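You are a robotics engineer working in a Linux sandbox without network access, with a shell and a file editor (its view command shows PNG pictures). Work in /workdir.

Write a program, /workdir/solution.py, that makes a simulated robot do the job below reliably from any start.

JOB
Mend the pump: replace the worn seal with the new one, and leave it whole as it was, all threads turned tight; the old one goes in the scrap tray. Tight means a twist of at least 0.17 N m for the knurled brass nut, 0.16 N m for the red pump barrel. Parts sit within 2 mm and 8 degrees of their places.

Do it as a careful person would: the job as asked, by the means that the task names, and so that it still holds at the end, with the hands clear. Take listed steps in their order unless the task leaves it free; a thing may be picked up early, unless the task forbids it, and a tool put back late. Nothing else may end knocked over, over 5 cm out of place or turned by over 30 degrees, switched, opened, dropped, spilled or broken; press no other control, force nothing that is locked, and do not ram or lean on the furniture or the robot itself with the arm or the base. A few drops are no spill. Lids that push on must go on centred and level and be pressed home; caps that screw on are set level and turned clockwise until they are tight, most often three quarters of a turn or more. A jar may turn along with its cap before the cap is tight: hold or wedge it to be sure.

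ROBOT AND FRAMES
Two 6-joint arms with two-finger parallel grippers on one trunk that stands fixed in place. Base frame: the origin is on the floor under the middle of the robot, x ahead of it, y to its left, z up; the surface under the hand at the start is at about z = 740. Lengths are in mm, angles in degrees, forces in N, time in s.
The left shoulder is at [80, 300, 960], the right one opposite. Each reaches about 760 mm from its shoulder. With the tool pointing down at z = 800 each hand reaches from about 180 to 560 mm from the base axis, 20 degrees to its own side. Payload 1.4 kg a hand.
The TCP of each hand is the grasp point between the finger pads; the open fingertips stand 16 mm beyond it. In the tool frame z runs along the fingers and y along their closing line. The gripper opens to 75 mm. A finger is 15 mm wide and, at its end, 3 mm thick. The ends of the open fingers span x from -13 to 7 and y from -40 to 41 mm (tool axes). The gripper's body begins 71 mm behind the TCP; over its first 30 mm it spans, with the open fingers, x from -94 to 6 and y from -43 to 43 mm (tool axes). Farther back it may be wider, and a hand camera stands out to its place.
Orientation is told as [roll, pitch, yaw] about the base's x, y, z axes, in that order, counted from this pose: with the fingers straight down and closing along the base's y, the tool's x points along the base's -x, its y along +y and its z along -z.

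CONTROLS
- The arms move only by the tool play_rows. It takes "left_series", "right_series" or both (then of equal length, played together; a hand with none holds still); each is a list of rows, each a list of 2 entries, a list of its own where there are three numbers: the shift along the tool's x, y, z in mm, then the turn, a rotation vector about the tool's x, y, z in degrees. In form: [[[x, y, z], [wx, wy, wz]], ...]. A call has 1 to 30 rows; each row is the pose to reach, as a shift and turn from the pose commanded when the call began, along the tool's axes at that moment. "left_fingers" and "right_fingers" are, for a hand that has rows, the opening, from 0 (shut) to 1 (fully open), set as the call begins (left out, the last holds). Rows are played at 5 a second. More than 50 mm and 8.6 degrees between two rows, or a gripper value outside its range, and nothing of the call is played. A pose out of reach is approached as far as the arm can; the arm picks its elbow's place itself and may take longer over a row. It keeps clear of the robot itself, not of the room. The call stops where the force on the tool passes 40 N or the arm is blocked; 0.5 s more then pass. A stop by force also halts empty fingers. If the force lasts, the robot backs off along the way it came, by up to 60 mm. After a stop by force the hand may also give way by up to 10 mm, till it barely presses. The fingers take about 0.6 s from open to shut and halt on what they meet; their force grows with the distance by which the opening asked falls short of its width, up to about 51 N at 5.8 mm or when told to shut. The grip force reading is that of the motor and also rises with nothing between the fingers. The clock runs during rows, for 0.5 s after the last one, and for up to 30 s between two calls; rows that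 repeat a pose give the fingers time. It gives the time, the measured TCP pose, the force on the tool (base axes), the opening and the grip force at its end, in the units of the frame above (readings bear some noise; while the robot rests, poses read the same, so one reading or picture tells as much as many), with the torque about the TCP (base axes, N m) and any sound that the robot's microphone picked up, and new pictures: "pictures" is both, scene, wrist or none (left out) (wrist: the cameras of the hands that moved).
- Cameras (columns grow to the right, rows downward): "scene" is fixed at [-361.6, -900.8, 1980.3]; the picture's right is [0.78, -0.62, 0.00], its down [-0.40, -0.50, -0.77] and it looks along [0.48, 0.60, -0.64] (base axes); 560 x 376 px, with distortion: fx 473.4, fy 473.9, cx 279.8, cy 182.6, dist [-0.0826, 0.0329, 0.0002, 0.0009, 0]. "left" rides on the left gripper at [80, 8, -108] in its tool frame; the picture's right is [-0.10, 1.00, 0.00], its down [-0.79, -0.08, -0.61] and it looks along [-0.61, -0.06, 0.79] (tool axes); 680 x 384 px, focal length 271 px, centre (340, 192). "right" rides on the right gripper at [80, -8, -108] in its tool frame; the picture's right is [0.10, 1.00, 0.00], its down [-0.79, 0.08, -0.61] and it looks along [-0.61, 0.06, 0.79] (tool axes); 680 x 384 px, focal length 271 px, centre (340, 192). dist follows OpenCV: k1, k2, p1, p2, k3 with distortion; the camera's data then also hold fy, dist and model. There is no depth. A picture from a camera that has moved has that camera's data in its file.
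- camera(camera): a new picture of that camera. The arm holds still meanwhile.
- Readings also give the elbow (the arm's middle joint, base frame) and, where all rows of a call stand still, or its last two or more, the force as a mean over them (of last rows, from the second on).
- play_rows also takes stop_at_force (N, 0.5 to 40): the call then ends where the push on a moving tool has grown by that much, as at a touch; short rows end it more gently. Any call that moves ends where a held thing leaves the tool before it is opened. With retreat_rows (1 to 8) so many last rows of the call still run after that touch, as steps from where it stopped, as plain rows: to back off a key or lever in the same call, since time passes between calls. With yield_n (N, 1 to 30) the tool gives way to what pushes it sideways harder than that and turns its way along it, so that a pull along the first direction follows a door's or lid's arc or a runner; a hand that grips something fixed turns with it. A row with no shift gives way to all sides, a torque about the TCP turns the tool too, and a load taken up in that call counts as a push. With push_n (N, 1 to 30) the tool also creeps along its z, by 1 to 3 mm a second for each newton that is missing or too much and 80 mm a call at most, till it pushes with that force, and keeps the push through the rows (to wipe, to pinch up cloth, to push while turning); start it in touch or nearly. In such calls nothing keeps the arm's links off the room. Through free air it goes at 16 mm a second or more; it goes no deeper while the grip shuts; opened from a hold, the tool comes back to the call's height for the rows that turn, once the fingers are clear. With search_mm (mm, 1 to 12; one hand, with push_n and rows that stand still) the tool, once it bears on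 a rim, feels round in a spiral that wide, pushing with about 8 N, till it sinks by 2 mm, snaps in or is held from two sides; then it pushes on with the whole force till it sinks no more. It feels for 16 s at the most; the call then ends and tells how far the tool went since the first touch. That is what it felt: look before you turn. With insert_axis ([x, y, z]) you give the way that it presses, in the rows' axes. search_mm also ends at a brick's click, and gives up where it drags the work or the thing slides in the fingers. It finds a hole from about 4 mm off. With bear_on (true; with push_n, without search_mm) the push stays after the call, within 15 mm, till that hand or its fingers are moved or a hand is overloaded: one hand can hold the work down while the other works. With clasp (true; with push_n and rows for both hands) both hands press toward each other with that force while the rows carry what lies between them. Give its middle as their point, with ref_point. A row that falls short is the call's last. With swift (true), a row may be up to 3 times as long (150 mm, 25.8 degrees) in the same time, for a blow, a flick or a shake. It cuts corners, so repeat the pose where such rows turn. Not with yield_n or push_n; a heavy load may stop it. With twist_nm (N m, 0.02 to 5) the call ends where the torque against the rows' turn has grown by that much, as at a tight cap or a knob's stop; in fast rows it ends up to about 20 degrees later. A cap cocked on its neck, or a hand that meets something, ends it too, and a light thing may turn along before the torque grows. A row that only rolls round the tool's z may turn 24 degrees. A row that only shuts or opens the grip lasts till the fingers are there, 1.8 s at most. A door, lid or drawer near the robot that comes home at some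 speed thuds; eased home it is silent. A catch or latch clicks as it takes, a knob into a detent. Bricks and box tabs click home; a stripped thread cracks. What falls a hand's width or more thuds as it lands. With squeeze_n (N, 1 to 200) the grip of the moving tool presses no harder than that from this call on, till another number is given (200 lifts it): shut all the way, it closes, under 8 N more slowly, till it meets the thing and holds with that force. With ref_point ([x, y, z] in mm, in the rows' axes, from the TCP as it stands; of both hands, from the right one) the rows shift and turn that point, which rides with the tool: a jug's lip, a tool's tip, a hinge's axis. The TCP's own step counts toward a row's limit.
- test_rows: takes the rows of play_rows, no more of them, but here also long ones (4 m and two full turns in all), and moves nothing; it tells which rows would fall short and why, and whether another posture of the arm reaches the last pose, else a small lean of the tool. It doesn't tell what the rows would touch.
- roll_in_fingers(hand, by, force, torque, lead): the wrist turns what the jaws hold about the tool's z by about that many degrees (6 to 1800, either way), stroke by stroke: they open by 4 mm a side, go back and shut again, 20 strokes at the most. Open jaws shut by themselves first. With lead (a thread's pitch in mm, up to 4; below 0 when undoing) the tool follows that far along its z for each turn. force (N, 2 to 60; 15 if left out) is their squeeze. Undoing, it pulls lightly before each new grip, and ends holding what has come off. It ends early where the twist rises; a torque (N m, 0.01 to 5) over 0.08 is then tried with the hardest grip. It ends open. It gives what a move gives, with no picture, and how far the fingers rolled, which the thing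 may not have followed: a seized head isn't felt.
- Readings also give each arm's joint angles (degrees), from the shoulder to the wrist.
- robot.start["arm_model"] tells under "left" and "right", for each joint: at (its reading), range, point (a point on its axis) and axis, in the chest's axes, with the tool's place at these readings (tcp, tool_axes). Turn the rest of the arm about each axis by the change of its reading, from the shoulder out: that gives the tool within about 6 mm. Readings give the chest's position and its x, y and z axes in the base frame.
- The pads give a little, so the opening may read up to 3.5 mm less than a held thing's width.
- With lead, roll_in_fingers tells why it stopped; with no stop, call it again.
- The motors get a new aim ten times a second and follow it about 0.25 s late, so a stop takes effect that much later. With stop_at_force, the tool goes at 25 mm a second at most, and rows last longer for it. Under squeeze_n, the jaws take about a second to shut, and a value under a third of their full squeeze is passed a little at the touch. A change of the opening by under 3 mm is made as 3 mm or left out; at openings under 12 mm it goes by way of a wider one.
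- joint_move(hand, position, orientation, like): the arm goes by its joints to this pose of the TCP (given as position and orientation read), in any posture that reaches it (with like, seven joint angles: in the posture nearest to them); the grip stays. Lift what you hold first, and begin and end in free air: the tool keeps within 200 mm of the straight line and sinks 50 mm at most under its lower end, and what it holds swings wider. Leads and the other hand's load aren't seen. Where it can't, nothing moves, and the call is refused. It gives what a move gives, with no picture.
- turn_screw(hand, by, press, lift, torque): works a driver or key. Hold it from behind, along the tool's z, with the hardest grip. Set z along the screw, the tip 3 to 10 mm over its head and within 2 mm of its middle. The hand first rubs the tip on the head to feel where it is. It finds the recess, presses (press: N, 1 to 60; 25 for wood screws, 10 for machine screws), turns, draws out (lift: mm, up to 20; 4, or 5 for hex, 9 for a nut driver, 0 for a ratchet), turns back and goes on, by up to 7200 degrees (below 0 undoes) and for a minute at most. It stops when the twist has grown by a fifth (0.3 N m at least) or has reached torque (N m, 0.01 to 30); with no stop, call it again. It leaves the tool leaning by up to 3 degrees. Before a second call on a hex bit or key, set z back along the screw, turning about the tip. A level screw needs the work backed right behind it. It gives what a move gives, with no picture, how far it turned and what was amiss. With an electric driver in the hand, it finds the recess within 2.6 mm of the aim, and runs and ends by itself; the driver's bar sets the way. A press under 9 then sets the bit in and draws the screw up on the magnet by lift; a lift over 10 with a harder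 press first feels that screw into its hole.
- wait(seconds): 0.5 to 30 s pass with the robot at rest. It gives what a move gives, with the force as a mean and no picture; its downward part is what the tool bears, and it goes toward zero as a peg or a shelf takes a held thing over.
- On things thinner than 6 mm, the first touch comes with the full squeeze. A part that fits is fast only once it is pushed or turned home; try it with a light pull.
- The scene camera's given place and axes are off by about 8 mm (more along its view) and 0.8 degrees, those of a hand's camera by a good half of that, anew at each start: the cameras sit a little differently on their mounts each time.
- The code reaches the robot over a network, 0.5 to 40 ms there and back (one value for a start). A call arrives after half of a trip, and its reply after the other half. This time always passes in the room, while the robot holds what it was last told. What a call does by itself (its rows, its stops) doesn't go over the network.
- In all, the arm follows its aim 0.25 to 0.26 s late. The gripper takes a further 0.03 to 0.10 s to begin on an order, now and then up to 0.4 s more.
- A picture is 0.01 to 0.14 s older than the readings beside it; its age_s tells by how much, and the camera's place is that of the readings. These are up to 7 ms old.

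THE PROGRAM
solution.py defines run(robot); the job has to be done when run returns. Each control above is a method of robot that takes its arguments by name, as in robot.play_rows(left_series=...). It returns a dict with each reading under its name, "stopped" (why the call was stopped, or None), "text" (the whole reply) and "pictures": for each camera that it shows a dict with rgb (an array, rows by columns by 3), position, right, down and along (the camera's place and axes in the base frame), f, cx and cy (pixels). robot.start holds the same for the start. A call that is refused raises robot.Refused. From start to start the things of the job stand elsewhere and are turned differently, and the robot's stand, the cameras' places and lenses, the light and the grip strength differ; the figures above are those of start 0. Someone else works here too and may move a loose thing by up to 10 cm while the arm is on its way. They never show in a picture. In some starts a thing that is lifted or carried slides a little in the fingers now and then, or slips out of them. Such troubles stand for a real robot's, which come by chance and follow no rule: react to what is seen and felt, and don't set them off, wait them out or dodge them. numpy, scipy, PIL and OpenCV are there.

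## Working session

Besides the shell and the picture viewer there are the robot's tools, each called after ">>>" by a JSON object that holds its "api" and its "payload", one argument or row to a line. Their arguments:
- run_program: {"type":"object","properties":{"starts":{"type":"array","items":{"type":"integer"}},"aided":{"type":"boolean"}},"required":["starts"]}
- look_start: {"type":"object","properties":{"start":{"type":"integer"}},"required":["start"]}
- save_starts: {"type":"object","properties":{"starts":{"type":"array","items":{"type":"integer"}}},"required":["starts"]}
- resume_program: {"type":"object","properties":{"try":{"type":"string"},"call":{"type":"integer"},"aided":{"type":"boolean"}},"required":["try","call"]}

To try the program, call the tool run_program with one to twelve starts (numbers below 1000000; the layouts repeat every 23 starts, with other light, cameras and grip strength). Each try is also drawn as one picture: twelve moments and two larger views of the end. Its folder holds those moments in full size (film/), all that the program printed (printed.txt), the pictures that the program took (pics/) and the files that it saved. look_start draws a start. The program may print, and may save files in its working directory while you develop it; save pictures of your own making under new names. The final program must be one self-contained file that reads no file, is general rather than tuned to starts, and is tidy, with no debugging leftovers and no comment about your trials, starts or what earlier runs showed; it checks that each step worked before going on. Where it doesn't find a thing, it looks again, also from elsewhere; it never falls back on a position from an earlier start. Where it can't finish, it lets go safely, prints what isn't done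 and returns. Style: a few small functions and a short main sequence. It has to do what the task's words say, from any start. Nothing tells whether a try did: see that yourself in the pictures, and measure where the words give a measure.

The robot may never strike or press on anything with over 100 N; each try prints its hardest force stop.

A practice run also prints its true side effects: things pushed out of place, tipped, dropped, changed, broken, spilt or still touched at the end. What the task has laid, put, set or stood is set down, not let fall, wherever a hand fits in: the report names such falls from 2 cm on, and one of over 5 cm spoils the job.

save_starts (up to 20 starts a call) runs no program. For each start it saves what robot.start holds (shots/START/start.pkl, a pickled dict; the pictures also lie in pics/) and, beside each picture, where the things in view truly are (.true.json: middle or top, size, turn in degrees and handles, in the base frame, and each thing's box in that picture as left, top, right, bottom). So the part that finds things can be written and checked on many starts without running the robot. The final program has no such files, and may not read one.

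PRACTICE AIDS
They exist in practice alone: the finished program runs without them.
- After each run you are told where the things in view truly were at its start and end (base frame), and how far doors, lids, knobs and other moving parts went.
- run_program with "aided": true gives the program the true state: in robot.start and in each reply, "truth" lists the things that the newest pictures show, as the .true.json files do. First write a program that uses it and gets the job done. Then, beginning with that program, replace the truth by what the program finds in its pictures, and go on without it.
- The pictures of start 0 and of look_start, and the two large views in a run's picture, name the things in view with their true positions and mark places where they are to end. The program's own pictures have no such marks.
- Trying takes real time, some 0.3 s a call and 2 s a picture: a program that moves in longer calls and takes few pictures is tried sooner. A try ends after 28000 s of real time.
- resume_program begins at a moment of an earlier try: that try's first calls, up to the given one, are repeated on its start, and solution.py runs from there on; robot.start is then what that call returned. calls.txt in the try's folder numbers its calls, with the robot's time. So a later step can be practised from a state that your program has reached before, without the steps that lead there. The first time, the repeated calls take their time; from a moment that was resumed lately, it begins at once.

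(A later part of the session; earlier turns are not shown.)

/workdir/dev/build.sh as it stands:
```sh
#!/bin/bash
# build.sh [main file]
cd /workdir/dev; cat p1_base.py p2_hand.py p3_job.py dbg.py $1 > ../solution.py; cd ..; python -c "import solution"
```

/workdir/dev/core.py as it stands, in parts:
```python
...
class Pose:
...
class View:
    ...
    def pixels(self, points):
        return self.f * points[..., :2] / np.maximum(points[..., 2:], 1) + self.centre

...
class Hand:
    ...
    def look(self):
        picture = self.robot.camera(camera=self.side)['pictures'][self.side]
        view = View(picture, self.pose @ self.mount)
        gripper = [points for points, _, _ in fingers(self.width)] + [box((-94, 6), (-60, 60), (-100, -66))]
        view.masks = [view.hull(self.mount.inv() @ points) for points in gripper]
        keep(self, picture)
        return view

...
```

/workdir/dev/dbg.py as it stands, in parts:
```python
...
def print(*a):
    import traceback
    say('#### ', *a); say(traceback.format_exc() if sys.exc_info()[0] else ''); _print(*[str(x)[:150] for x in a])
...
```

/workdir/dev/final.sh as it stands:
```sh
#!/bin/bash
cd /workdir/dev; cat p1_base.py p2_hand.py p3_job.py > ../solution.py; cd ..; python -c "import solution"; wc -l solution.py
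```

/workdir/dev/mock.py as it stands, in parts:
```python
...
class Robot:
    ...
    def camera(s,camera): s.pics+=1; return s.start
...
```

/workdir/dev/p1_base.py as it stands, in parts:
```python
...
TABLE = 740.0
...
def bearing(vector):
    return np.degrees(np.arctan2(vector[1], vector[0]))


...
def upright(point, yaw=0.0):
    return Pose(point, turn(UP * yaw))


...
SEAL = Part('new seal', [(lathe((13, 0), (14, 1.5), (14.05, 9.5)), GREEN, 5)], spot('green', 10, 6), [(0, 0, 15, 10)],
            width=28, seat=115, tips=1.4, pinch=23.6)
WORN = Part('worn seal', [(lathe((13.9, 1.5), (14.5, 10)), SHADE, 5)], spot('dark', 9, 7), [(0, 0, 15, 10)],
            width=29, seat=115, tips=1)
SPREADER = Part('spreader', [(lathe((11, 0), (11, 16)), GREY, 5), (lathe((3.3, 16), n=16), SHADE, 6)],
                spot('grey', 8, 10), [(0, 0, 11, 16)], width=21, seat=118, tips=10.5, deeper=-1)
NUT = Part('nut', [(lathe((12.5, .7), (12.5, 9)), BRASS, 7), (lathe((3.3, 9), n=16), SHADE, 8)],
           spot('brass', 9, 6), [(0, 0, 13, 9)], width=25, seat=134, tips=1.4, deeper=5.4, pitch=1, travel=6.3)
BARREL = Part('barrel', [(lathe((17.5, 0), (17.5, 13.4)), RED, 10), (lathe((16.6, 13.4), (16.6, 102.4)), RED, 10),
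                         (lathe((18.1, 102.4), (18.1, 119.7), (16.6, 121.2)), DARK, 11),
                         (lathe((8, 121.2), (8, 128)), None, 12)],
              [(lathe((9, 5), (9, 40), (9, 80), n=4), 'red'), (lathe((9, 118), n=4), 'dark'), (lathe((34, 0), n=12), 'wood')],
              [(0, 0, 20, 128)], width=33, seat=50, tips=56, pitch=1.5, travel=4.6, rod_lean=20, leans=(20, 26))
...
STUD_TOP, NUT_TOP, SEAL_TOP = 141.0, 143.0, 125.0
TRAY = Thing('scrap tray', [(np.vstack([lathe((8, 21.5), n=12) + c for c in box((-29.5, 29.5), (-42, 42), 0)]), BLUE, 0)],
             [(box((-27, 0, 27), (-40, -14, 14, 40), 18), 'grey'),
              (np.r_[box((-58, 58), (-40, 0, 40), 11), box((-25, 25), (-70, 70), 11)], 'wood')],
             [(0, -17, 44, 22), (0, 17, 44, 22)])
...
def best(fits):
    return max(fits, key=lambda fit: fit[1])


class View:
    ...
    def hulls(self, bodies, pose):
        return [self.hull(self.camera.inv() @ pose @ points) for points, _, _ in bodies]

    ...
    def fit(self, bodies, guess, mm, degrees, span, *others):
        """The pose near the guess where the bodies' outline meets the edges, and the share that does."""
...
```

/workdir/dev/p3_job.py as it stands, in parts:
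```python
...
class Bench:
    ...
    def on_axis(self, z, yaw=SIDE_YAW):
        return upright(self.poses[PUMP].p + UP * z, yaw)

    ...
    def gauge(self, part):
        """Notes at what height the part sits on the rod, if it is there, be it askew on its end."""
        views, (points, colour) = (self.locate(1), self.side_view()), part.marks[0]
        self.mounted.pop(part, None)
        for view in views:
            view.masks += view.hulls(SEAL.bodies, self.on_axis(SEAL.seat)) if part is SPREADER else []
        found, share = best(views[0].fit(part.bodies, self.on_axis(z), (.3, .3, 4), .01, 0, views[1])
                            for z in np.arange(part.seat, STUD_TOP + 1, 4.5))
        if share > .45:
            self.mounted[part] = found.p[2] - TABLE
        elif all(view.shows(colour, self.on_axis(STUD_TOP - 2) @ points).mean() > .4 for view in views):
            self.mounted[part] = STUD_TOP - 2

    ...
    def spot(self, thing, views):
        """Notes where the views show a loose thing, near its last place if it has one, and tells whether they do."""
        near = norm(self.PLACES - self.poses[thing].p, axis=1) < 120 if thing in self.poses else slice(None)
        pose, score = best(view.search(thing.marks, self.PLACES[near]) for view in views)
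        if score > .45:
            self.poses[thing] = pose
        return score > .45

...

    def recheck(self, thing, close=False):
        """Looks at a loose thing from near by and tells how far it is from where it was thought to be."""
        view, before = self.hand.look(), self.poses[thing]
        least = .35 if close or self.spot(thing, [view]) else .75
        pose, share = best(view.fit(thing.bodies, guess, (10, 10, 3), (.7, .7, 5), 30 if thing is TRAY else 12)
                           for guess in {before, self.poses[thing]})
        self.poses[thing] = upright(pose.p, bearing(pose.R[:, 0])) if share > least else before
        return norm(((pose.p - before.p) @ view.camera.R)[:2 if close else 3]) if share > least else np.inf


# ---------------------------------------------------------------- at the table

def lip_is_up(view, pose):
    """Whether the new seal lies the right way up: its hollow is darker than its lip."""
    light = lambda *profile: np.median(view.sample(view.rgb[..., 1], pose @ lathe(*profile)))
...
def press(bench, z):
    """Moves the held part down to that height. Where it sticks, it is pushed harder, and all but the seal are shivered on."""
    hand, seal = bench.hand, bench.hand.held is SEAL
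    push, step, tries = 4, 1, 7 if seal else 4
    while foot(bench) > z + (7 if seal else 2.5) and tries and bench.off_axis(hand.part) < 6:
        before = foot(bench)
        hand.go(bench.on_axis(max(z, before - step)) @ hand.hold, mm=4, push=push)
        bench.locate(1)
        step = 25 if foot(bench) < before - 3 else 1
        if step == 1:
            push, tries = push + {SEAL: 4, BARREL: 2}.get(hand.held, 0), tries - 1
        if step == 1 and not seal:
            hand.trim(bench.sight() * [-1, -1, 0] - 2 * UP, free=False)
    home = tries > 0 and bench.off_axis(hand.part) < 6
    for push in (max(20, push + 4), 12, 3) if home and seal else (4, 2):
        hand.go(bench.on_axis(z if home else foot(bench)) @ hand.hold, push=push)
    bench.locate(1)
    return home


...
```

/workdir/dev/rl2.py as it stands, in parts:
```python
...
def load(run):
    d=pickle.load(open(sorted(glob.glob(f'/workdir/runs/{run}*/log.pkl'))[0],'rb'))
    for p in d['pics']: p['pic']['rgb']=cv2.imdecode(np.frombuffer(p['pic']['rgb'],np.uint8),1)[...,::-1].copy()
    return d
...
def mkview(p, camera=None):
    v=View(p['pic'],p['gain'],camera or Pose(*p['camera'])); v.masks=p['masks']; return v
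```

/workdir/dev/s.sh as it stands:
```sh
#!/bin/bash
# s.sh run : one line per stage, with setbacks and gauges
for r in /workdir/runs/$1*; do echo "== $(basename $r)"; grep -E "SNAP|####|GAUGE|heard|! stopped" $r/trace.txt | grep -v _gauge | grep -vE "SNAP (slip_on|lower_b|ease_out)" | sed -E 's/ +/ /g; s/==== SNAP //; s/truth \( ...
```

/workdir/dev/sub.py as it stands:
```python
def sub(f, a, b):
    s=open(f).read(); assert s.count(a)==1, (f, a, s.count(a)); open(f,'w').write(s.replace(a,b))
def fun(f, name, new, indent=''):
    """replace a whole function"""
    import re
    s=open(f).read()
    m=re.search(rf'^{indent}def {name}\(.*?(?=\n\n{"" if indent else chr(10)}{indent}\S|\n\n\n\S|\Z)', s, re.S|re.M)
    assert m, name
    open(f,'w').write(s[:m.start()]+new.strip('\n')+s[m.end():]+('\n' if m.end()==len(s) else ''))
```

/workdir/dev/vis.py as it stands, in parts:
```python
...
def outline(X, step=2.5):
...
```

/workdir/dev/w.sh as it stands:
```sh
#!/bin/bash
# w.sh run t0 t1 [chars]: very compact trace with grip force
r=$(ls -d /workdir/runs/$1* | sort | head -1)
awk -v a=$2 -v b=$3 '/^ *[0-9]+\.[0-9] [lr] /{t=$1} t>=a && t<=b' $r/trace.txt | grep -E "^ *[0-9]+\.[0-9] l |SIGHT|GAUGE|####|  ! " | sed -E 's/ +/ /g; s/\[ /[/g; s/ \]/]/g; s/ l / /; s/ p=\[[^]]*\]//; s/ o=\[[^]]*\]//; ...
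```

```bash
cd /workdir/dev; cat t_tray.py; cat full.py; ./w.sh 058_start106 587 735 7000
```

```text
from rl2 import *
import time,os
if not os.path.exists('/tmp/tray.pkl'):
    S=[]
    for f in sorted(sum([glob.glob(f'/workdir/runs/{r}*/log.pkl') for r in ('045','051','054','058')],[])):
        d=pickle.load(open(f,'rb')); P=[p for p in d['pics'] if p['tag'].startswith('recheck<scrap')]
        S+=[(f.split('/')[-2],p) for p in P[:2]]
    pickle.dump(S,open('/tmp/tray.pkl','wb'))
S=pickle.load(open('/tmp/tray.pkl','rb'))
for n,p in S: p['pic']['rgb']=cv2.imdecode(np.frombuffer(p['pic']['rgb'],np.uint8),1)[...,::-1]
for step,mm,deg,refit in ((15,(10,10,3),(.7,.7,5),0),(15,(10,10,3),(.7,.7,5),1),(10,(10,10,3),(.7,.7,5),0),(10,(10,10,3),(.7,.7,5),1)):
    R=[]; t=time.time()
    for n,p in S:
        v=mkview(p); v.load=p['load']; g=Pose(*p['fits'][-1]['guess'])
        pose,share=best(v.fit(TRAY.bodies,upright(g.p,y),mm,deg,30) for y in range(0,180,step))
        if refit: pose,share=v.fit(TRAY.bodies,upright([*pose.p[:2],TABLE],bearing(pose.R[:,0])),mm,deg,30)
        part=(Pose(*p['camera'])@Pose(*p['mount']).inv()@Pose(*p['hold']).inv()).p
        T,W=p['truth'].get('tray'),p['truth'].get('worn seal')
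        if not T or not W: continue
        e=(pose.p-part)[:2]-(np.array(T[0])-W[0])[:2]; dy=(bearing(pose.R[:,0])-T[1]+90)%180-90
        R.append((round(float(share),2),round(float(norm(e)),1),round(float(dy)),round(float(pose.p[2]-TABLE)),n[:3]+n[9:]))
    print(step,refit,len(R),'t',round((time.time()-t)/len(S),2),'med',np.median([r[0] for r in R]),np.median([r[1] for r in R]),'\n  low',sorted(R)[:4],'\n  far',sorted(R,key=lambda r:-r[1])[:4])
# full.py run cols scale picIdx... : whole pictures with the last two fits drawn
import sys; sys.path.insert(0,'/workdir/dev')
from rl2 import *
d=load(sys.argv[1]); cols=int(sys.argv[2]); sc=float(sys.argv[3]); ims=[]
for k in map(int,sys.argv[4:]):
    p=d['pics'][k]; v=mkview(p)
    im=cv2.resize(p['pic']['rgb'],None,fx=sc,fy=sc,interpolation=cv2.INTER_AREA if sc<1 else cv2.INTER_CUBIC).copy()
    for f,col in zip(p['fits'][::-1],[(255,0,255),(0,255,255)]):
        for _,model,_ in v.outline(f['bodies'],Pose(*f['rel'])):
            for u in (v.pixels(Pose(*f['rel'])@model)+.5)*sc-.5: cv2.circle(im,tuple(np.int32(np.round(u))),1 if sc>1 else 0,col,-1)
    cv2.putText(im,str(k),(3,15),0,.5,(255,255,0),1); ims.append(im)
while len(ims)%cols: ims.append(ims[0]*0)
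cv2.imwrite('/tmp/m.png',np.vstack([np.hstack(ims[i:i+cols]) for i in range(0,len(ims),cols)])[...,::-1])
 S [2.9 -1.4 166.4] T 479, 104, 913 t1| 588.8 go F3.5 w20.6 g52 z163.7| 591.9 settle F-0.5 w20.6 g52 z155.7| S [-0.6 -1.6 155.2] T 476, 103, 902 t1| 595.2 trim F0.7 w20.6 g53 z147.8| S [0.3 0.0 148.4] T 477, 105, 896 t2| 598.5 trim F0.3 w20.6 g53 z145.1| S [2.4 -1.0 144.4] T 478, 104, 893 t2| 601.8 trim F-1.8 w20.6 g53 z143.2| S [0.3 -0.1 142.5] T 476, 105, 891 t3| 603.7 sink F0.2 w20.6 g53 z141.7| 606.9 sink F-1.2 w20.6 g53 z140.5| S [-1.5 0.4 142.3] T 475, 105, 889 t3| 607.9 clench F-0.5 w20.6 g53 z142.3| 608.7 go F7.4 w20.6 g53 z142.4| S [-0.3 0.1 141.0] T 475, 106, 889 t1| 612.1 trim F0.7 w20.6 g53 z141.3| 612.8 go F5.3 w20.6 g53 z140.9| S [-0.3 -0.2 141.1] T 475, 105, 889 t1| 616.2 trim F-0.2 w20.6 g53 z141.7| 616.9 go F5.9 w20.6 g53 z141.| S [0.7 -1.2 141.0] T 476, 104, 889 t1| 620.3 trim F0.4 w20.6 g52 z140.7| 621.1 go F1.8 w20.6 g52 z138.6| S [0.8 -0.3 139.0] T 476, 105, 887 t1| 624.5 trim F-0.1 w20.6 g53 z138.6| 625.2 go F2.5 w20.6 g53 z134.3| 625.9 go F2.1 w20.6 g53 z130.6| 627.1 relax F1.5 w20.6 g53 z131.7| 628.0 release F-0.6 w44.7 g0| 628.7 go F-1.1 w44.7 g0| 629.6 go F0.3 w44.7 g0| 631.6 go F3.0 w44.7 g0| GAUGE spreader 123.5 T 477, 105, 872 t4|#### Setback: the spreader is not home| 637.6 relax F0.3 w44.7 g0| 638.3 release F-0.1 w44.7 g0| 639.0 go F1.4 w44.7 g0| 639.8 go F-4.1 w44.7 g0| 641.5 go F1.5 w44.7 g0| GAUGE spreader 123.8 T 477, 105, 872 t4| 649.4 go F1.1 w44.7 g0| 651.1 go F3.2 w44.7 g0| 652.2 go F1.9 w44.7 g0| 655.4 settle F0.3 w44.7 g0| 658.5 settle F0.3 w44.7 g0| 659.4 grip F1.0 w20.9 g52| 663.8 clench F1.8 w20.9 g53 z123.5| 664.6 go F3.9 w20.9 g53 z121.8| S [0.6 -0.0 125.0] T 477, 105, 872 t4| 668 trim F1.6 w20.9 g53 z125.6| 668.7 go F4.9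 w20.9 g53 z125.2| S [0.6 -0.3 124.9] T 477, 105, 872 t4| 672 trim F1.1 w20.9 g52 z125.4| 672.8 go F6.2 w20.9 g53 z125.3| S [0.5 -0.3 124.9] T 477, 105, 872 t4| 676.2 trim F0.6 w20.6 g52 z125.1| 676.9 go F6.2 w20.6 g52 z124.7| S [0.5 -0.3 124.9] T 477, 105, 872 t4| 680.4 trim F2.1 w20.6 g53 z125.3| 681.2 go F5.0 w20.6 g53 z125.3| 682.0 go F1.6 w20.6 g52 z125.4| 682.8 relax F1.1 w20.6 g53 z125.6| 683.8 release F1.3 w44.7 g0| 684.5 go F1.4 w44.7 g0| 685.4 go F-1.9 w44.7 g0| 687.1 go F0.4 w44.7 g0| GAUGE spreader 124.1 T 477, 105, 872 t5|#### Setback: the spreader is not home| 693.2 relax F0.7 w44.7 g0| 693.9 release F1.3 w44.7 g0| 694.6 go F0.1 w44.7 g0| 695.4 go F-0.1 w44.7 g0| 697.1 go F0.8 w44.7 g0| GAUGE spreader 124.4 T 477, 105, 872 t5| 705.0 go F0.1 w44.7 g0| 706.8 go F2.5 w44.7 g0| 707.8 go F3.4 w44.7 g0| 711.0 settle F-1.3 w44.7 g0| 712.4 grip F0.0 w20.6 g53| 716.9 clench F0.1 w20.6 g52 z124.6| 717.6 go F2.5 w20.6 g52 z120.8| 718.6 go F3.9 w20.6 g53 z116.8| 719.5 go F3.3 w20.6 g53 z117.2| 720.2 go F0.5 w20.6 g52 z117.9| 721.2 relax F0.4 w20.6 g52 z118.2| 722.1 release F-0.7 w44.7 g0| 722.9 go F-1.6 w44.7 g0| 723.8 go F-4.1 w44.7 g0| 725.5 go F0.6 w44.7 g0| GAUGE spreader -1.0 T 476, 105, 866 t0|#### Setback: the spreader is not home| 731.7 relax F0.5 w44.7 g0| 732.4 release F-0.4 w44.7 g0| 733.2 go F-0.1 w44.7 g0| 733.9 go F-2.8 w44.7 g0|
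```

```bash
cd /workdir/dev; cat rl2.py; cat > t_gauge2.py <<'E'
from rl2 import *
nxt={'new seal':SPREADER,'spreader':NUT,'nut':BARREL}
import collections
R=collections.defaultdict(list)
for f in sorted(sum([glob.glob(f'/workdir/runs/{r}*/log.pkl') for r in ('051','054','058')],[])):
    d=pickle.load(open(f,'rb')); P=d['pics']
    for k,p in enumerate(P):
        if not p['tag'].startswith('side_view<gauge<inspect'): continue
        a=P[k-1]; fit=p['fits'][-1]
        b0=fit['bodies'][0][0]
        name=[t for t in (SEAL,WORN,SPREADER,NUT,BARREL) if t.bodies[0][0].shape==b0.shape and np.allclose(t.bodies[0][0],b0,atol=1e-3)][0].name
        if name not in nxt: continue
        part=nxt[name]
        vs=[]
        for q in (a,p):
            q=dict(q,pic=dict(q['pic'])); q['pic']['rgb']=cv2.imdecode(np.frombuffer(q['pic']['rgb'],np.uint8),1)[...,::-1]
            v=mkview(q); v.masks=list(q['masks']); v.camera=Pose(*q['fits'][-1]['camera']); vs.append(v)
        g=Pose(*fit['guess']); ax=lambda z: Pose([*g.p[:2],TABLE+z],g.R)
        if part is SPREADER:
            for v in vs: v.masks+=v.hulls(SEAL.bodies,ax(SEAL.seat))
        elif part is NUT:
            vs[1].masks=vs[1].masks[:-1]
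            vs[0].masks=vs[0].masks[:5]
        found,share=best(vs[0].fit(part.bodies,ax(z),(.3,.3,4),.01,0,vs[1]) for z in np.arange(part.seat,STUD_TOP+1,4.5))
        R[part.name].append((round(float(share),2),round(float(found.p[2]-TABLE),1),f.split('/')[3]))
for k,v in R.items(): print(k,len(v),sorted(v)[::-1][:6])
E
python t_gauge2.py
```

```text
import sys, pickle, glob, importlib.util
import numpy as np, cv2
np.set_printoptions(suppress=True, linewidth=220)
ns={}
exec(''.join(open('/workdir/dev/'+f).read() for f in ('p1_base.py','p2_hand.py','p3_job.py')), globals())
def load(run):
    d=pickle.load(open(sorted(glob.glob(f'/workdir/runs/{run}*/log.pkl'))[0],'rb'))
    for p in d['pics']: p['pic']['rgb']=cv2.imdecode(np.frombuffer(p['pic']['rgb'],np.uint8),1)[...,::-1].copy()
    return d
START=pickle.load(open('/workdir/shots/1/start.pkl','rb'))
def plot(panels, T=None, W=1250, H=165, out='/tmp/m.png'):
    """panels: list of (label, [(t, y), ...])"""
    cols=[(200,80,0),(0,0,220),(0,150,0),(150,0,150)]
    T=T or (min(np.min(t) for _,c in panels for t,_ in c),max(np.max(t) for _,c in panels for t,_ in c))
    ims=[]
    for label,curves in panels:
        im=np.full((H,W,3),255,np.uint8); lo=min(np.min(y) for _,y in curves); hi=max(np.max(y) for _,y in curves)+1e-6
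        step=[s for s in (.05,.1,.2,.5,1,2,5,10,20,50,100) if (hi-lo)/s<8][0]
        Y=lambda y:H-8-(np.array(y)-lo)/(hi-lo)*(H-16)
        for g in np.arange(np.ceil(lo/step)*step,hi,step):
            cv2.line(im,(45,int(Y(g))),(W,int(Y(g))),(220,220,220)); cv2.putText(im,f'{g:.1f}',(0,int(Y(g))+4),0,.38,(0,0,0))
        for (t,y),c in zip(curves,cols):
            pts=np.int32(np.c_[50+(np.array(t)-T[0])/(T[1]-T[0])*(W-60),Y(y)]); cv2.polylines(im,[pts],False,c,1,cv2.LINE_AA)
            for p in pts: cv2.circle(im,tuple(p),2,c,-1)
        cv2.putText(im,str(label),(55,14),0,.5,(0,0,0)); im[-1]=0; ims.append(im)
    cv2.imwrite(out,np.vstack(ims))
def joints(d,t0=0,t1=1e9):
    arm=Arm(START,'left'); T,QA,QR=[],[],[]
    for e in d['log']:
        r=e['r']
        if t0<=r['time']<=t1 and e['side']=='left':
            q=np.array(r['left_joint angles'])[arm.used]
            read=Pose(r['left_position'],Rotation.from_euler('xyz',r['left_orientation'],degrees=True).as_matrix()@DOWN)
            T.append(r['time']); QA.append(arm.angles(Pose(*e['aim']),q)); QR.append(arm.angles(read,q))
    return np.array(T),np.array(QA),np.array(QR)
def mkview(p, camera=None):
    v=View(p['pic'],p['gain'],camera or Pose(*p['camera'])); v.masks=p['masks']; return v
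spreader 29 [(0.75, 113.3, '054_start38'), (0.7, 112.8, '054_start42'), (0.69, 113.4, '054_start24'), (0.67, 111.3, '051_start42'), (0.65, 113.5, '054_start29'), (0.65, 113.3, '054_start34')]
nut 32 [(0.39, 135.3, '051_start28'), (0.35, 135.0, '051_start25'), (0.34, 138.9, '054_start37'), (0.34, 135.2, '058_start105'), (0.34, 134.8, '051_start30'), (0.33, 135.1, '051_start21')]
barrel 26 [(0.34, 129.2, '054_start37'), (0.33, 130.6, '051_start20'), (0.32, 130.0, '051_start13'), (0.32, 127.1, '051_start21'), (0.31, 49.9, '054_start39'), (0.3, 128.8, '058_start105')]
```

```bash
cd /workdir/dev; sed -i 's|found,share=best(vs\[0\].fit(part.bodies,ax(z),(.3,.3,4),.01,0,vs\[1\]) for z in np.arange(part.seat,STUD_TOP+1,4.5))|fits=[vs[0].fit(part.bodies,ax(z),(.3,.3,4),.01,0,vs[1]) for z in np.arange(part.seat,STUD_TOP+1,4.5)]; found,share=best((p,s*(p.p[2]>TABLE+part.seat-2)) for p,s in fits)|' t_gauge2.py; python t_gauge2.py; python - <<'E'
import glob,re
lo={}
for f in sorted(glob.glob('/workdir/runs/05*/trace.txt')):
    for l in open(f):
        m=re.match(r'\s*GAUGE ([a-z ]+) (-?[\d.]+) truth (.*)',l)
        if m and float(m.group(2))>0: lo.setdefault(m.group(1),[]).append(float(m.group(2)))
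print({k:sorted(v)[:3] for k,v in lo.items()})
E
```

```text
spreader 29 [(0.46, 120.0, '051_start30'), (0.37, 141.9, '054_start37'), (0.36, 118.1, '054_start37'), (0.34, 138.0, '051_start12'), (0.34, 120.8, '051_start25'), (0.33, 120.5, '054_start24')]
nut 32 [(0.39, 135.3, '051_start28'), (0.35, 135.0, '051_start25'), (0.34, 138.9, '054_start37'), (0.34, 135.2, '058_start105'), (0.34, 134.8, '051_start30'), (0.33, 135.1, '051_start21')]
barrel 26 [(0.34, 129.2, '054_start37'), (0.33, 130.6, '051_start20'), (0.32, 130.0, '051_start13'), (0.32, 127.1, '051_start21'), (0.31, 49.9, '054_start39'), (0.3, 128.8, '058_start105')]
{'worn seal': [114.92, 114.93, 114.95], 'new seal': [115.31, 115.31, 115.32], 'spreader': [117.86, 117.89, 118.02], 'nut': [133.91, 134.17, 134.17], 'barrel': [49.83, 50.02, 50.06]}
```

```bash
cd /workdir/dev; grep -B12 "GAUGE spreader -1" ../runs/058_start106/trace.txt | grep "pic " ; cat > /tmp/z.py <<'E'
import sys; sys.path.insert(0,'/workdir/dev')
from rl2 import *
d=load(sys.argv[1]); ims=[]
for k in map(int,sys.argv[2:]):
    p=d['pics'][k]; v=mkview(p); fs=p['fits'][-6:]; f=max(fs,key=lambda f:f['share']); rel=Pose(*f['rel'])
    c=np.int32(v.pixels(rel@np.array([0,0,8.])))
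    sc=6; im=cv2.resize(p['pic']['rgb'],None,fx=sc,fy=sc,interpolation=cv2.INTER_CUBIC).copy()
    for _,model,_ in v.outline(f['bodies'],rel):
        for u in (v.pixels(rel@model)+.5)*sc-.5: cv2.circle(im,tuple(np.int32(np.round(u))),2,(255,0,255),-1)
    im=np.pad(im,((300,300),(300,300),(0,0)))
    ims.append(im[c[1]*sc+60:c[1]*sc+540,c[0]*sc+60:c[0]*sc+540])
cv2.imwrite('/tmp/m.png',np.hstack(ims)[...,::-1])
E
python /tmp/z.py 058_start106 $(grep -B12 "GAUGE spreader -1" ../runs/058_start106/trace.txt | grep "pic " | awk '{print $2}')
```

```text
       pic 168 locate<gauge<inspect
       pic 169 side_view<gauge<inspect
```

View /tmp/m.png

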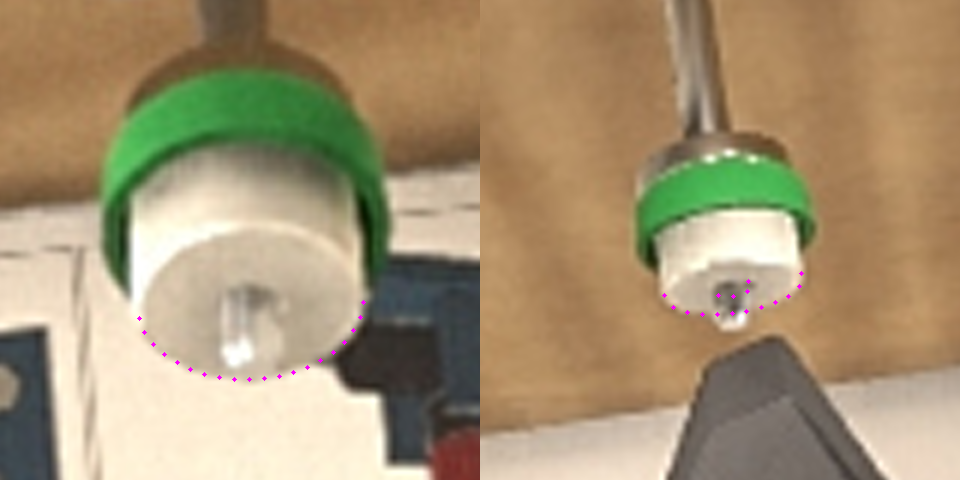

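```bash
cd /workdir/dev; cat > ed.py <<'E'
from sub import *
sub('p3_job.py', """        found, share = best(views[0].fit(part.bodies, self.on_axis(z), (.3, .3, 4), .01, 0, views[1])
                            for z in np.arange(part.seat, STUD_TOP + 1, 4.5))
        if share > .45:
""", """        fits = (views[0].fit(part.bodies, self.on_axis(z), (.3, .3, 4), .01, 0, views[1])
                for z in np.arange(part.seat, STUD_TOP + 1, 4.5))
        found, share = best((pose, share * (pose.p[2] > TABLE + part.seat - 2)) for pose, share in fits)
        if share > .41:
""")
sub('p3_job.py', "push, step, tries = 4, 1, 7 if seal else 4", "push, step, tries = 4, 1, 4 if hand.held.pitch else 7")
sub('p3_job.py', "{SEAL: 4, BARREL: 2}", "{SEAL: 4, SPREADER: 1.5, BARREL: 2}")
fun('p3_job.py', 'recheck', '''
    def recheck(self, thing, close=False):
        """Looks at a loose thing from near by and tells how far it is from where it was thought to be."""
        view, before = self.hand.look(), self.poses[thing]
        least = .35 if close or self.spot(thing, [view]) else .75
        fit = lambda guess: view.fit(thing.bodies, guess, (10, 10, 3), (.7, .7, 5), 30 if thing is TRAY else 12)
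        guesses = {before, self.poses[thing]}
        if thing is TRAY:
            rough, _ = best(fit(upright(guess.p, yaw)) for guess in guesses for yaw in range(0, 180, 15))
            guesses, least = [upright([*rough.p[:2], TABLE], bearing(rough.R[:, 0]))], max(least, .5)
        pose, share = best(map(fit, guesses))
        self.poses[thing] = upright(pose.p, bearing(pose.R[:, 0])) if share > least else before
        return norm(((pose.p - before.p) @ view.camera.R)[:2 if close else 3]) if share > least else np.inf
''', '    ')
E
PYTHONPATH=. python ed.py; diff old/v057/p3_job.py p3_job.py; time python mock.py 0 10 | tail -15
```

```text
84,86c84,87
<         found, share = best(views[0].fit(part.bodies, self.on_axis(z), (.3, .3, 4), .01, 0, views[1])
<                             for z in np.arange(part.seat, STUD_TOP + 1, 4.5))
<         if share > .45:
---
>         fits = (views[0].fit(part.bodies, self.on_axis(z), (.3, .3, 4), .01, 0, views[1])
>                 for z in np.arange(part.seat, STUD_TOP + 1, 4.5))
>         found, share = best((pose, share * (pose.p[2] > TABLE + part.seat - 2)) for pose, share in fits)
>         if share > .41:
180,181c181,186
<         pose, share = best(view.fit(thing.bodies, guess, (10, 10, 3), (.7, .7, 5), 30 if thing is TRAY else 12)
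<                            for guess in {before, self.poses[thing]})
---
>         fit = lambda guess: view.fit(thing.bodies, guess, (10, 10, 3), (.7, .7, 5), 30 if thing is TRAY else 12)
>         guesses = {before, self.poses[thing]}
>         if thing is TRAY:
>             rough, _ = best(fit(upright(guess.p, yaw)) for guess in guesses for yaw in range(0, 180, 15))
>             guesses, least = [upright([*rough.p[:2], TABLE], bearing(rough.R[:, 0]))], max(least, .5)
>         pose, share = best(map(fit, guesses))
460c465
<     push, step, tries = 4, 1, 7 if seal else 4
---
>     push, step, tries = 4, 1, 4 if hand.held.pitch else 7
467c472
<             push, tries = push + {SEAL: 4, BARREL: 2}.get(hand.held, 0), tries - 1
---
>             push, tries = push + {SEAL: 4, SPREADER: 1.5, BARREL: 2}.get(hand.held, 0), tries - 1
0 {'The barrel is tight, at 0.40 N m.', 'The nut is tight, at 0.40 N m.', 'The nut is on, 0.0 mm from its place.', 'The pump is mended.', 'The spreader is on, 0.0 mm from its place.', 'The new seal is on, 0.0 mm from its place.', 'The barrel is on, 0.0 mm from its place.'} t 879 calls 414 pics 180 unreached set() {} 3
10 {'The barrel is tight, at 0.40 N m.', 'The nut is tight, at 0.40 N m.', 'The nut is on, 0.0 mm from its place.', 'The pump is mended.', 'The spreader is on, 0.0 mm from its place.', 'The new seal is on, 0.0 mm from its place.', 'The barrel is on, 0.0 mm from its place.'} t 876 calls 414 pics 180 unreached set() {} 3
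real	0m7.152s
user	0m7.084s
sys	0m0.150s
```

```bash
cd /workdir/dev; grep -c "" ../runs/058_start102/trace.txt; grep "  ! " ../runs/058_start102/trace.txt | cut -c1-200 | sort | uniq -c; tail -5 ../runs/057_start102/calls.txt | cut -c1-200; grep -i -n "stop" ../runs/057_start102/calls.txt | head; ls ../runs/057_start102; ./build.sh
```

```text
524
309 552.2 s camera
310 553.0 s play_rows
311 554.5 s play_rows
312 557.3 s play_rows
313 557.3 s camera
calls.txt
film.png
printed.txt
solution.py
```

>>> {"api": "run_program", "payload": {
  "starts": [31,102,106],
  "aided": true
}}

```text
start 31: the program ran to its end; ended at 1120 s after 670 calls; force stops 0; side effects: none; picture: runs/059_start31/film.png
truly, at the start (base frame, mm): new seal middle [468.0, 2.0, 745.0], turned 102.0 degrees; red pump barrel middle [477.0, 155.0, 854.0], turned -90.0 degrees; scrap top [552.0, -31.0, 744.0], turned 8.0 degrees; front orange clip middle [432.0, -383.0, 776.0], turned to 80.0 degrees (shut 0.0, open 80.0); brush wheel middle [437.0, -240.0, 756.0], turned -75.0 degrees; blue cleaner tub middle [461.0, -375.0, 764.0], turned -90.0 degrees; brush wheel middle [517.0, -250.0, 756.0], turned -84.0 degrees; paddle wheel middle [512.0, -185.0, 756.0], turned -100.0 degrees; black handle middle [470.0, -130.0, 751.0], turned -86.0 degrees; yellow sponge middle [437.0, -500.0, 767.0], turned -76.0 degrees; clear cleaner lid middle [517.0, -565.0, 758.0], turned -87.0 degrees; leaflet middle [726.0, -375.0, 873.0], turned -90.0 degrees; scrap tray middle [552.0, -31.0, 751.0], turned 8.0 degrees; leaflet middle [789.0, 98.0, 873.0], turned -87.0 degrees
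truly, at the end (base frame, mm): red pump barrel middle [477.0, 155.0, 854.0], turned -22.0 degrees; worn seal middle [549.0, -34.0, 749.0], turned -117.0 degrees; scrap top [552.0, -31.0, 744.0], turned 8.0 degrees; front orange clip middle [432.0, -383.0, 776.0], turned to 80.0 degrees (shut 0.0, open 80.0); blue cleaner tub middle [461.0, -375.0, 764.0], turned -90.0 degrees; yellow sponge middle [437.0, -500.0, 767.0], turned -76.0 degrees; brush wheel middle [437.0, -240.0, 756.0], turned -75.0 degrees; back orange clip middle [512.0, -383.0, 776.0], turned to 80.0 degrees (shut 0.0, open 80.0); brush wheel middle [517.0, -250.0, 756.0], turned -84.0 degrees; paddle wheel middle [512.0, -185.0, 756.0], turned -100.0 degrees; black handle middle [470.0, -130.0, 751.0], turned -86.0 degrees; clear cleaner lid middle [517.0, -565.0, 758.0], turned -87.0 degrees; sixteen tooth sprocket middle [351.0, -694.0, 777.0], turned -119.0 degrees; thirteen tooth sprocket middle [445.0, -702.0, 777.0], turned -112.0 degrees; leaflet middle [726.0, -375.0, 873.0], turned -90.0 degrees
truly, parts that move: front orange clip turns from 0 (shut) to 80 (open) degrees: 80 at the start, 80 to 80 on the way, 80 at the end; back orange clip turns from 0 (shut) to 80 (open) degrees: 80 at the start, 80 to 80 on the way, 80 at the end
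The new seal is on, 0.5 mm from its place.
The spreader is on, 0.0 mm from its place.
The nut is tight, at 0.31 N m.
The nut is on, 0.3 mm from its place.
The barrel is tight, at 0.42 N m.
The barrel is on, 0.2 mm from its place.
The pump is mended.
real 875 cpu 25 pics 210 last screw_down barrel

start 102: the program ran to its end; ended at 1164 s after 700 calls; force stops 0; side effects: none; picture: runs/059_start102/film.png
truly, at the start (base frame, mm): new seal middle [495.0, -21.0, 745.0], turned -29.0 degrees; red pump barrel middle [477.0, 105.0, 854.0], turned -90.0 degrees; scrap top [315.0, -16.0, 744.0], turned 153.0 degrees; brush wheel middle [437.0, -290.0, 756.0], turned -75.0 degrees; front orange clip middle [432.0, -433.0, 776.0], turned to 80.0 degrees (shut 0.0, open 80.0); brush wheel middle [517.0, -300.0, 756.0], turned -84.0 degrees; paddle wheel middle [512.0, -235.0, 756.0], turned -100.0 degrees; blue cleaner tub middle [461.0, -425.0, 764.0], turned -90.0 degrees; black handle middle [470.0, -180.0, 751.0], turned -86.0 degrees; back orange clip middle [512.0, -433.0, 776.0], turned to 80.0 degrees (shut 0.0, open 80.0); yellow sponge middle [437.0, -550.0, 767.0], turned -76.0 degrees; scrap tray middle [315.0, -16.0, 751.0], turned 153.0 degrees; leaflet middle [726.0, -425.0, 873.0], turned -90.0 degrees; clear cleaner lid middle [517.0, -615.0, 758.0], turned -87.0 degrees; leaflet middle [755.0, 90.0, 873.0], turned -82.0 degrees
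truly, at the end (base frame, mm): red pump barrel middle [477.0, 105.0, 854.0], turned -22.0 degrees; worn seal middle [312.0, -21.0, 749.0], turned -136.0 degrees; scrap top [315.0, -16.0, 744.0], turned 153.0 degrees; front orange clip middle [432.0, -433.0, 776.0], turned to 80.0 degrees (shut 0.0, open 80.0); brush wheel middle [437.0, -290.0, 756.0], turned -75.0 degrees; blue cleaner tub middle [461.0, -425.0, 764.0], turned -90.0 degrees; back orange clip middle [512.0, -433.0, 776.0], turned to 80.0 degrees (shut 0.0, open 80.0); brush wheel middle [517.0, -300.0, 756.0], turned -84.0 degrees; yellow sponge middle [437.0, -550.0, 767.0], turned -76.0 degrees; paddle wheel middle [512.0, -235.0, 756.0], turned -100.0 degrees; black handle middle [470.0, -180.0, 751.0], turned -86.0 degrees; scrap tray middle [315.0, -16.0, 751.0], turned 153.0 degrees; clear cleaner lid middle [517.0, -615.0, 758.0], turned -87.0 degrees; leaflet middle [726.0, -425.0, 873.0], turned -90.0 degrees; sixteen tooth sprocket middle [351.0, -744.0, 777.0], turned -119.0 degrees; twenty-one tooth sprocket middle [239.0, -746.0, 777.0], turned -107.0 degrees
truly, parts that move: front orange clip turns from 0 (shut) to 80 (open) degrees: 80 at the start, 80 to 80 on the way, 80 at the end; back orange clip turns from 0 (shut) to 80 (open) degrees: 80 at the start, 80 to 80 on the way, 80 at the end
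The new seal is on, 0.5 mm from its place.
The spreader is on, 0.1 mm from its place.
The nut is tight, at 0.35 N m.
The nut is on, 0.3 mm from its place.
The barrel is tight, at 0.53 N m.
The barrel is on, 0.2 mm from its place.
The pump is mended.
real 901 cpu 24 pics 213 last screw_down barrel

start 106: the program ran to its end; ended at 1211 s after 746 calls; force stops 0; side effects: none; picture: runs/059_start106/film.png
truly, at the start (base frame, mm): new seal middle [350.0, 142.0, 745.0], turned -89.0 degrees; red pump barrel middle [477.0, 105.0, 854.0], turned -90.0 degrees; scrap top [472.0, -49.0, 744.0], turned 148.0 degrees; brush wheel middle [437.0, -290.0, 756.0], turned -75.0 degrees; front orange clip middle [432.0, -433.0, 776.0], turned to 80.0 degrees (shut 0.0, open 80.0); brush wheel middle [517.0, -300.0, 756.0], turned -84.0 degrees; paddle wheel middle [512.0, -235.0, 756.0], turned -100.0 degrees; blue cleaner tub middle [461.0, -425.0, 764.0], turned -90.0 degrees; black handle middle [470.0, -180.0, 751.0], turned -86.0 degrees; back orange clip middle [512.0, -433.0, 776.0], turned to 80.0 degrees (shut 0.0, open 80.0); yellow sponge middle [437.0, -550.0, 767.0], turned -76.0 degrees; scrap tray middle [472.0, -49.0, 751.0], turned 148.0 degrees; leaflet middle [726.0, -425.0, 873.0], turned -90.0 degrees; leaflet middle [681.0, 93.0, 873.0], turned -96.0 degrees; clear cleaner lid middle [517.0, -615.0, 758.0], turned -87.0 degrees
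truly, at the end (base frame, mm): red pump barrel middle [477.0, 105.0, 854.0], turned -23.0 degrees; worn seal middle [478.0, -52.0, 749.0], turned -127.0 degrees; scrap top [472.0, -49.0, 744.0], turned 148.0 degrees; front orange clip middle [432.0, -433.0, 776.0], turned to 80.0 degrees (shut 0.0, open 80.0); brush wheel middle [437.0, -290.0, 756.0], turned -75.0 degrees; blue cleaner tub middle [461.0, -425.0, 764.0], turned -90.0 degrees; back orange clip middle [512.0, -433.0, 776.0], turned to 80.0 degrees (shut 0.0, open 80.0); brush wheel middle [517.0, -300.0, 756.0], turned -84.0 degrees; paddle wheel middle [512.0, -235.0, 756.0], turned -100.0 degrees; black handle middle [470.0, -180.0, 751.0], turned -86.0 degrees; yellow sponge middle [437.0, -550.0, 767.0], turned -76.0 degrees; scrap tray middle [472.0, -49.0, 751.0], turned 148.0 degrees; clear cleaner lid middle [517.0, -615.0, 758.0], turned -87.0 degrees; leaflet middle [726.0, -425.0, 873.0], turned -90.0 degrees; sixteen tooth sprocket middle [351.0, -744.0, 777.0], turned -119.0 degrees; twenty-one tooth sprocket middle [239.0, -746.0, 777.0], turned -107.0 degrees
truly, parts that move: front orange clip turns from 0 (shut) to 80 (open) degrees: 80 at the start, 80 to 80 on the way, 80 at the end; back orange clip turns from 0 (shut) to 80 (open) degrees: 80 at the start, 80 to 80 on the way, 80 at the end
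The new seal is on, 0.5 mm from its place.
The spreader is on, 0.1 mm from its place.
The nut is tight, at 0.31 N m.
The nut is on, 0.3 mm from its place.
The barrel is tight, at 0.48 N m.
The barrel is on, 0.2 mm from its place.
The pump is mended.
real 967 cpu 27 pics 238 last screw_down barrel
```

```bash
cd /workdir/dev; for p in barrel nut; do grep -h "GAUGE $p" ../runs/05*/trace.txt | sed -E 's/.*truth \(\[[^]]*\], ([^,]*), ([0-9]*)\)/\1/' | tr '\n' ' '; echo; done; ./s.sh 059 700
```

```text
-23.0 -21.0 -21.0 -21.0 -22.0 -22.0 -20.0 -22.0 -21.0 71.0 -27.0 -50.0 -20.0 -22.0 -21.0 71.0 -21.0 -19.0 -20.0 -17.0 -21.0 -17.0 -17.0 -16.0 -22.0 -21.0 -23.0 -18.0 -22.0 -23.0 -22.0 
-8.0 -4.0 -1.0 -36.0 -4.0 -25.0 26.0 -38.0 -9.0 -19.0 -55.0 -49.0 -35.0 -35.0 -53.0 49.0 -8.0 -36.0 -22.0 -36.0 -54.0 -35.0 -53.0 -47.0 -58.0 -56.0 -74.0 -49.0 -52.0 -38.0 
== 059_start102
off barrel 22|off nut 180|off spreader 431|G 127.48 T873.0 t0|G 115.13 T860.0 t0|off worn seal 478|on new seal 512|land new seal 535|G 115.47 T860.0 t1|#### The new seal is on, 0.5 mm from its place.|on spreader 590|land spreader 609|G 118.1 T866.0 t1|#### The spreader is on, 0.1 mm from its place.|on nut 640|land nut 662|screw 698| !  tq|#### The nut is tight, at 0.35 N m.|G 134.32 T878.0 t0|#### The nut is on, 0.3 mm from its place.|on barrel 945|land barrel 966|screw 1016| !  tq|#### The barrel is tight, at 0.53 N m.|G 50.21 T854.0 t0|#### The barrel is on, 0.2 mm from its place.|#### The pump is mended.|
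== 059_start106
off barrel 21|off nut 178|off spreader 433|G 115.02 T860.0 t0|off worn seal 477|on new seal 508|land new seal 531|G 115.46 T860.0 t0|#### The new seal is on, 0.5 mm from its place.|on spreader 580|land spreader 599|G 117.95 T866.0 t0|#### The spreader is on, 0.1 mm from its place.|on nut 633|land nut 655|screw 687| !  tq|#### The nut is tight, at 0.31 N m.|G 134.28 T878.0 t0|#### The nut is on, 0.3 mm from its place.|on barrel 927|land barrel 951|land barrel 1007|screw 1056| !  tq|#### The barrel is tight, at 0.48 N m.|G 50.24 T854.0 t0|#### The barrel is on, 0.2 mm from its place.|#### The pump is mended.|
== 059_start31
off barrel 20|off nut 178|off spreader 419|G 115.07 T861.0 t0|off worn seal 458|on new seal 487|land new seal 509|G 115.47 T860.0 t0|#### The new seal is on, 0.5 mm from its place.|on spreader 545|land spreader 565|G 118.04 T866.0 t0|#### The spreader is on, 0.0 mm from its place.|on nut 600|land nut 621|screw 650| !  tq|#### The nut is tight, at 0.31 N m.|G 134.33 T878.0 t0|#### The nut is on, 0.3 mm from its place.|on barrel 879|land barrel 905|screw 977| !  tq|#### The barrel is tight, at 0.42 N m.|G 50.24 T854.0 t0|#### The barrel is on, 0.2 mm from its place.|#### The pump is mended.|
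```

```bash
cd /workdir/dev; grep -H "GAUGE barrel" ../runs/05*/trace.txt | grep -E " (71|-50)\.0" | cut -c1-140; ./final.sh; mkdir -p old/v060; cp p?_*.py ../solution.py old/v060/
```

```text
../runs/051_start42/trace.txt:   GAUGE barrel 50.25 truth ([477.0, 105.0, 854.0], 71.0, 0)
../runs/054_start23/trace.txt:   GAUGE barrel 50.23 truth ([477.0, 205.0, 854.0], -50.0, 0)
../runs/054_start27/trace.txt:   GAUGE barrel 50.22 truth ([477.0, 105.0, 854.0], 71.0, 0)
1215 solution.py
```

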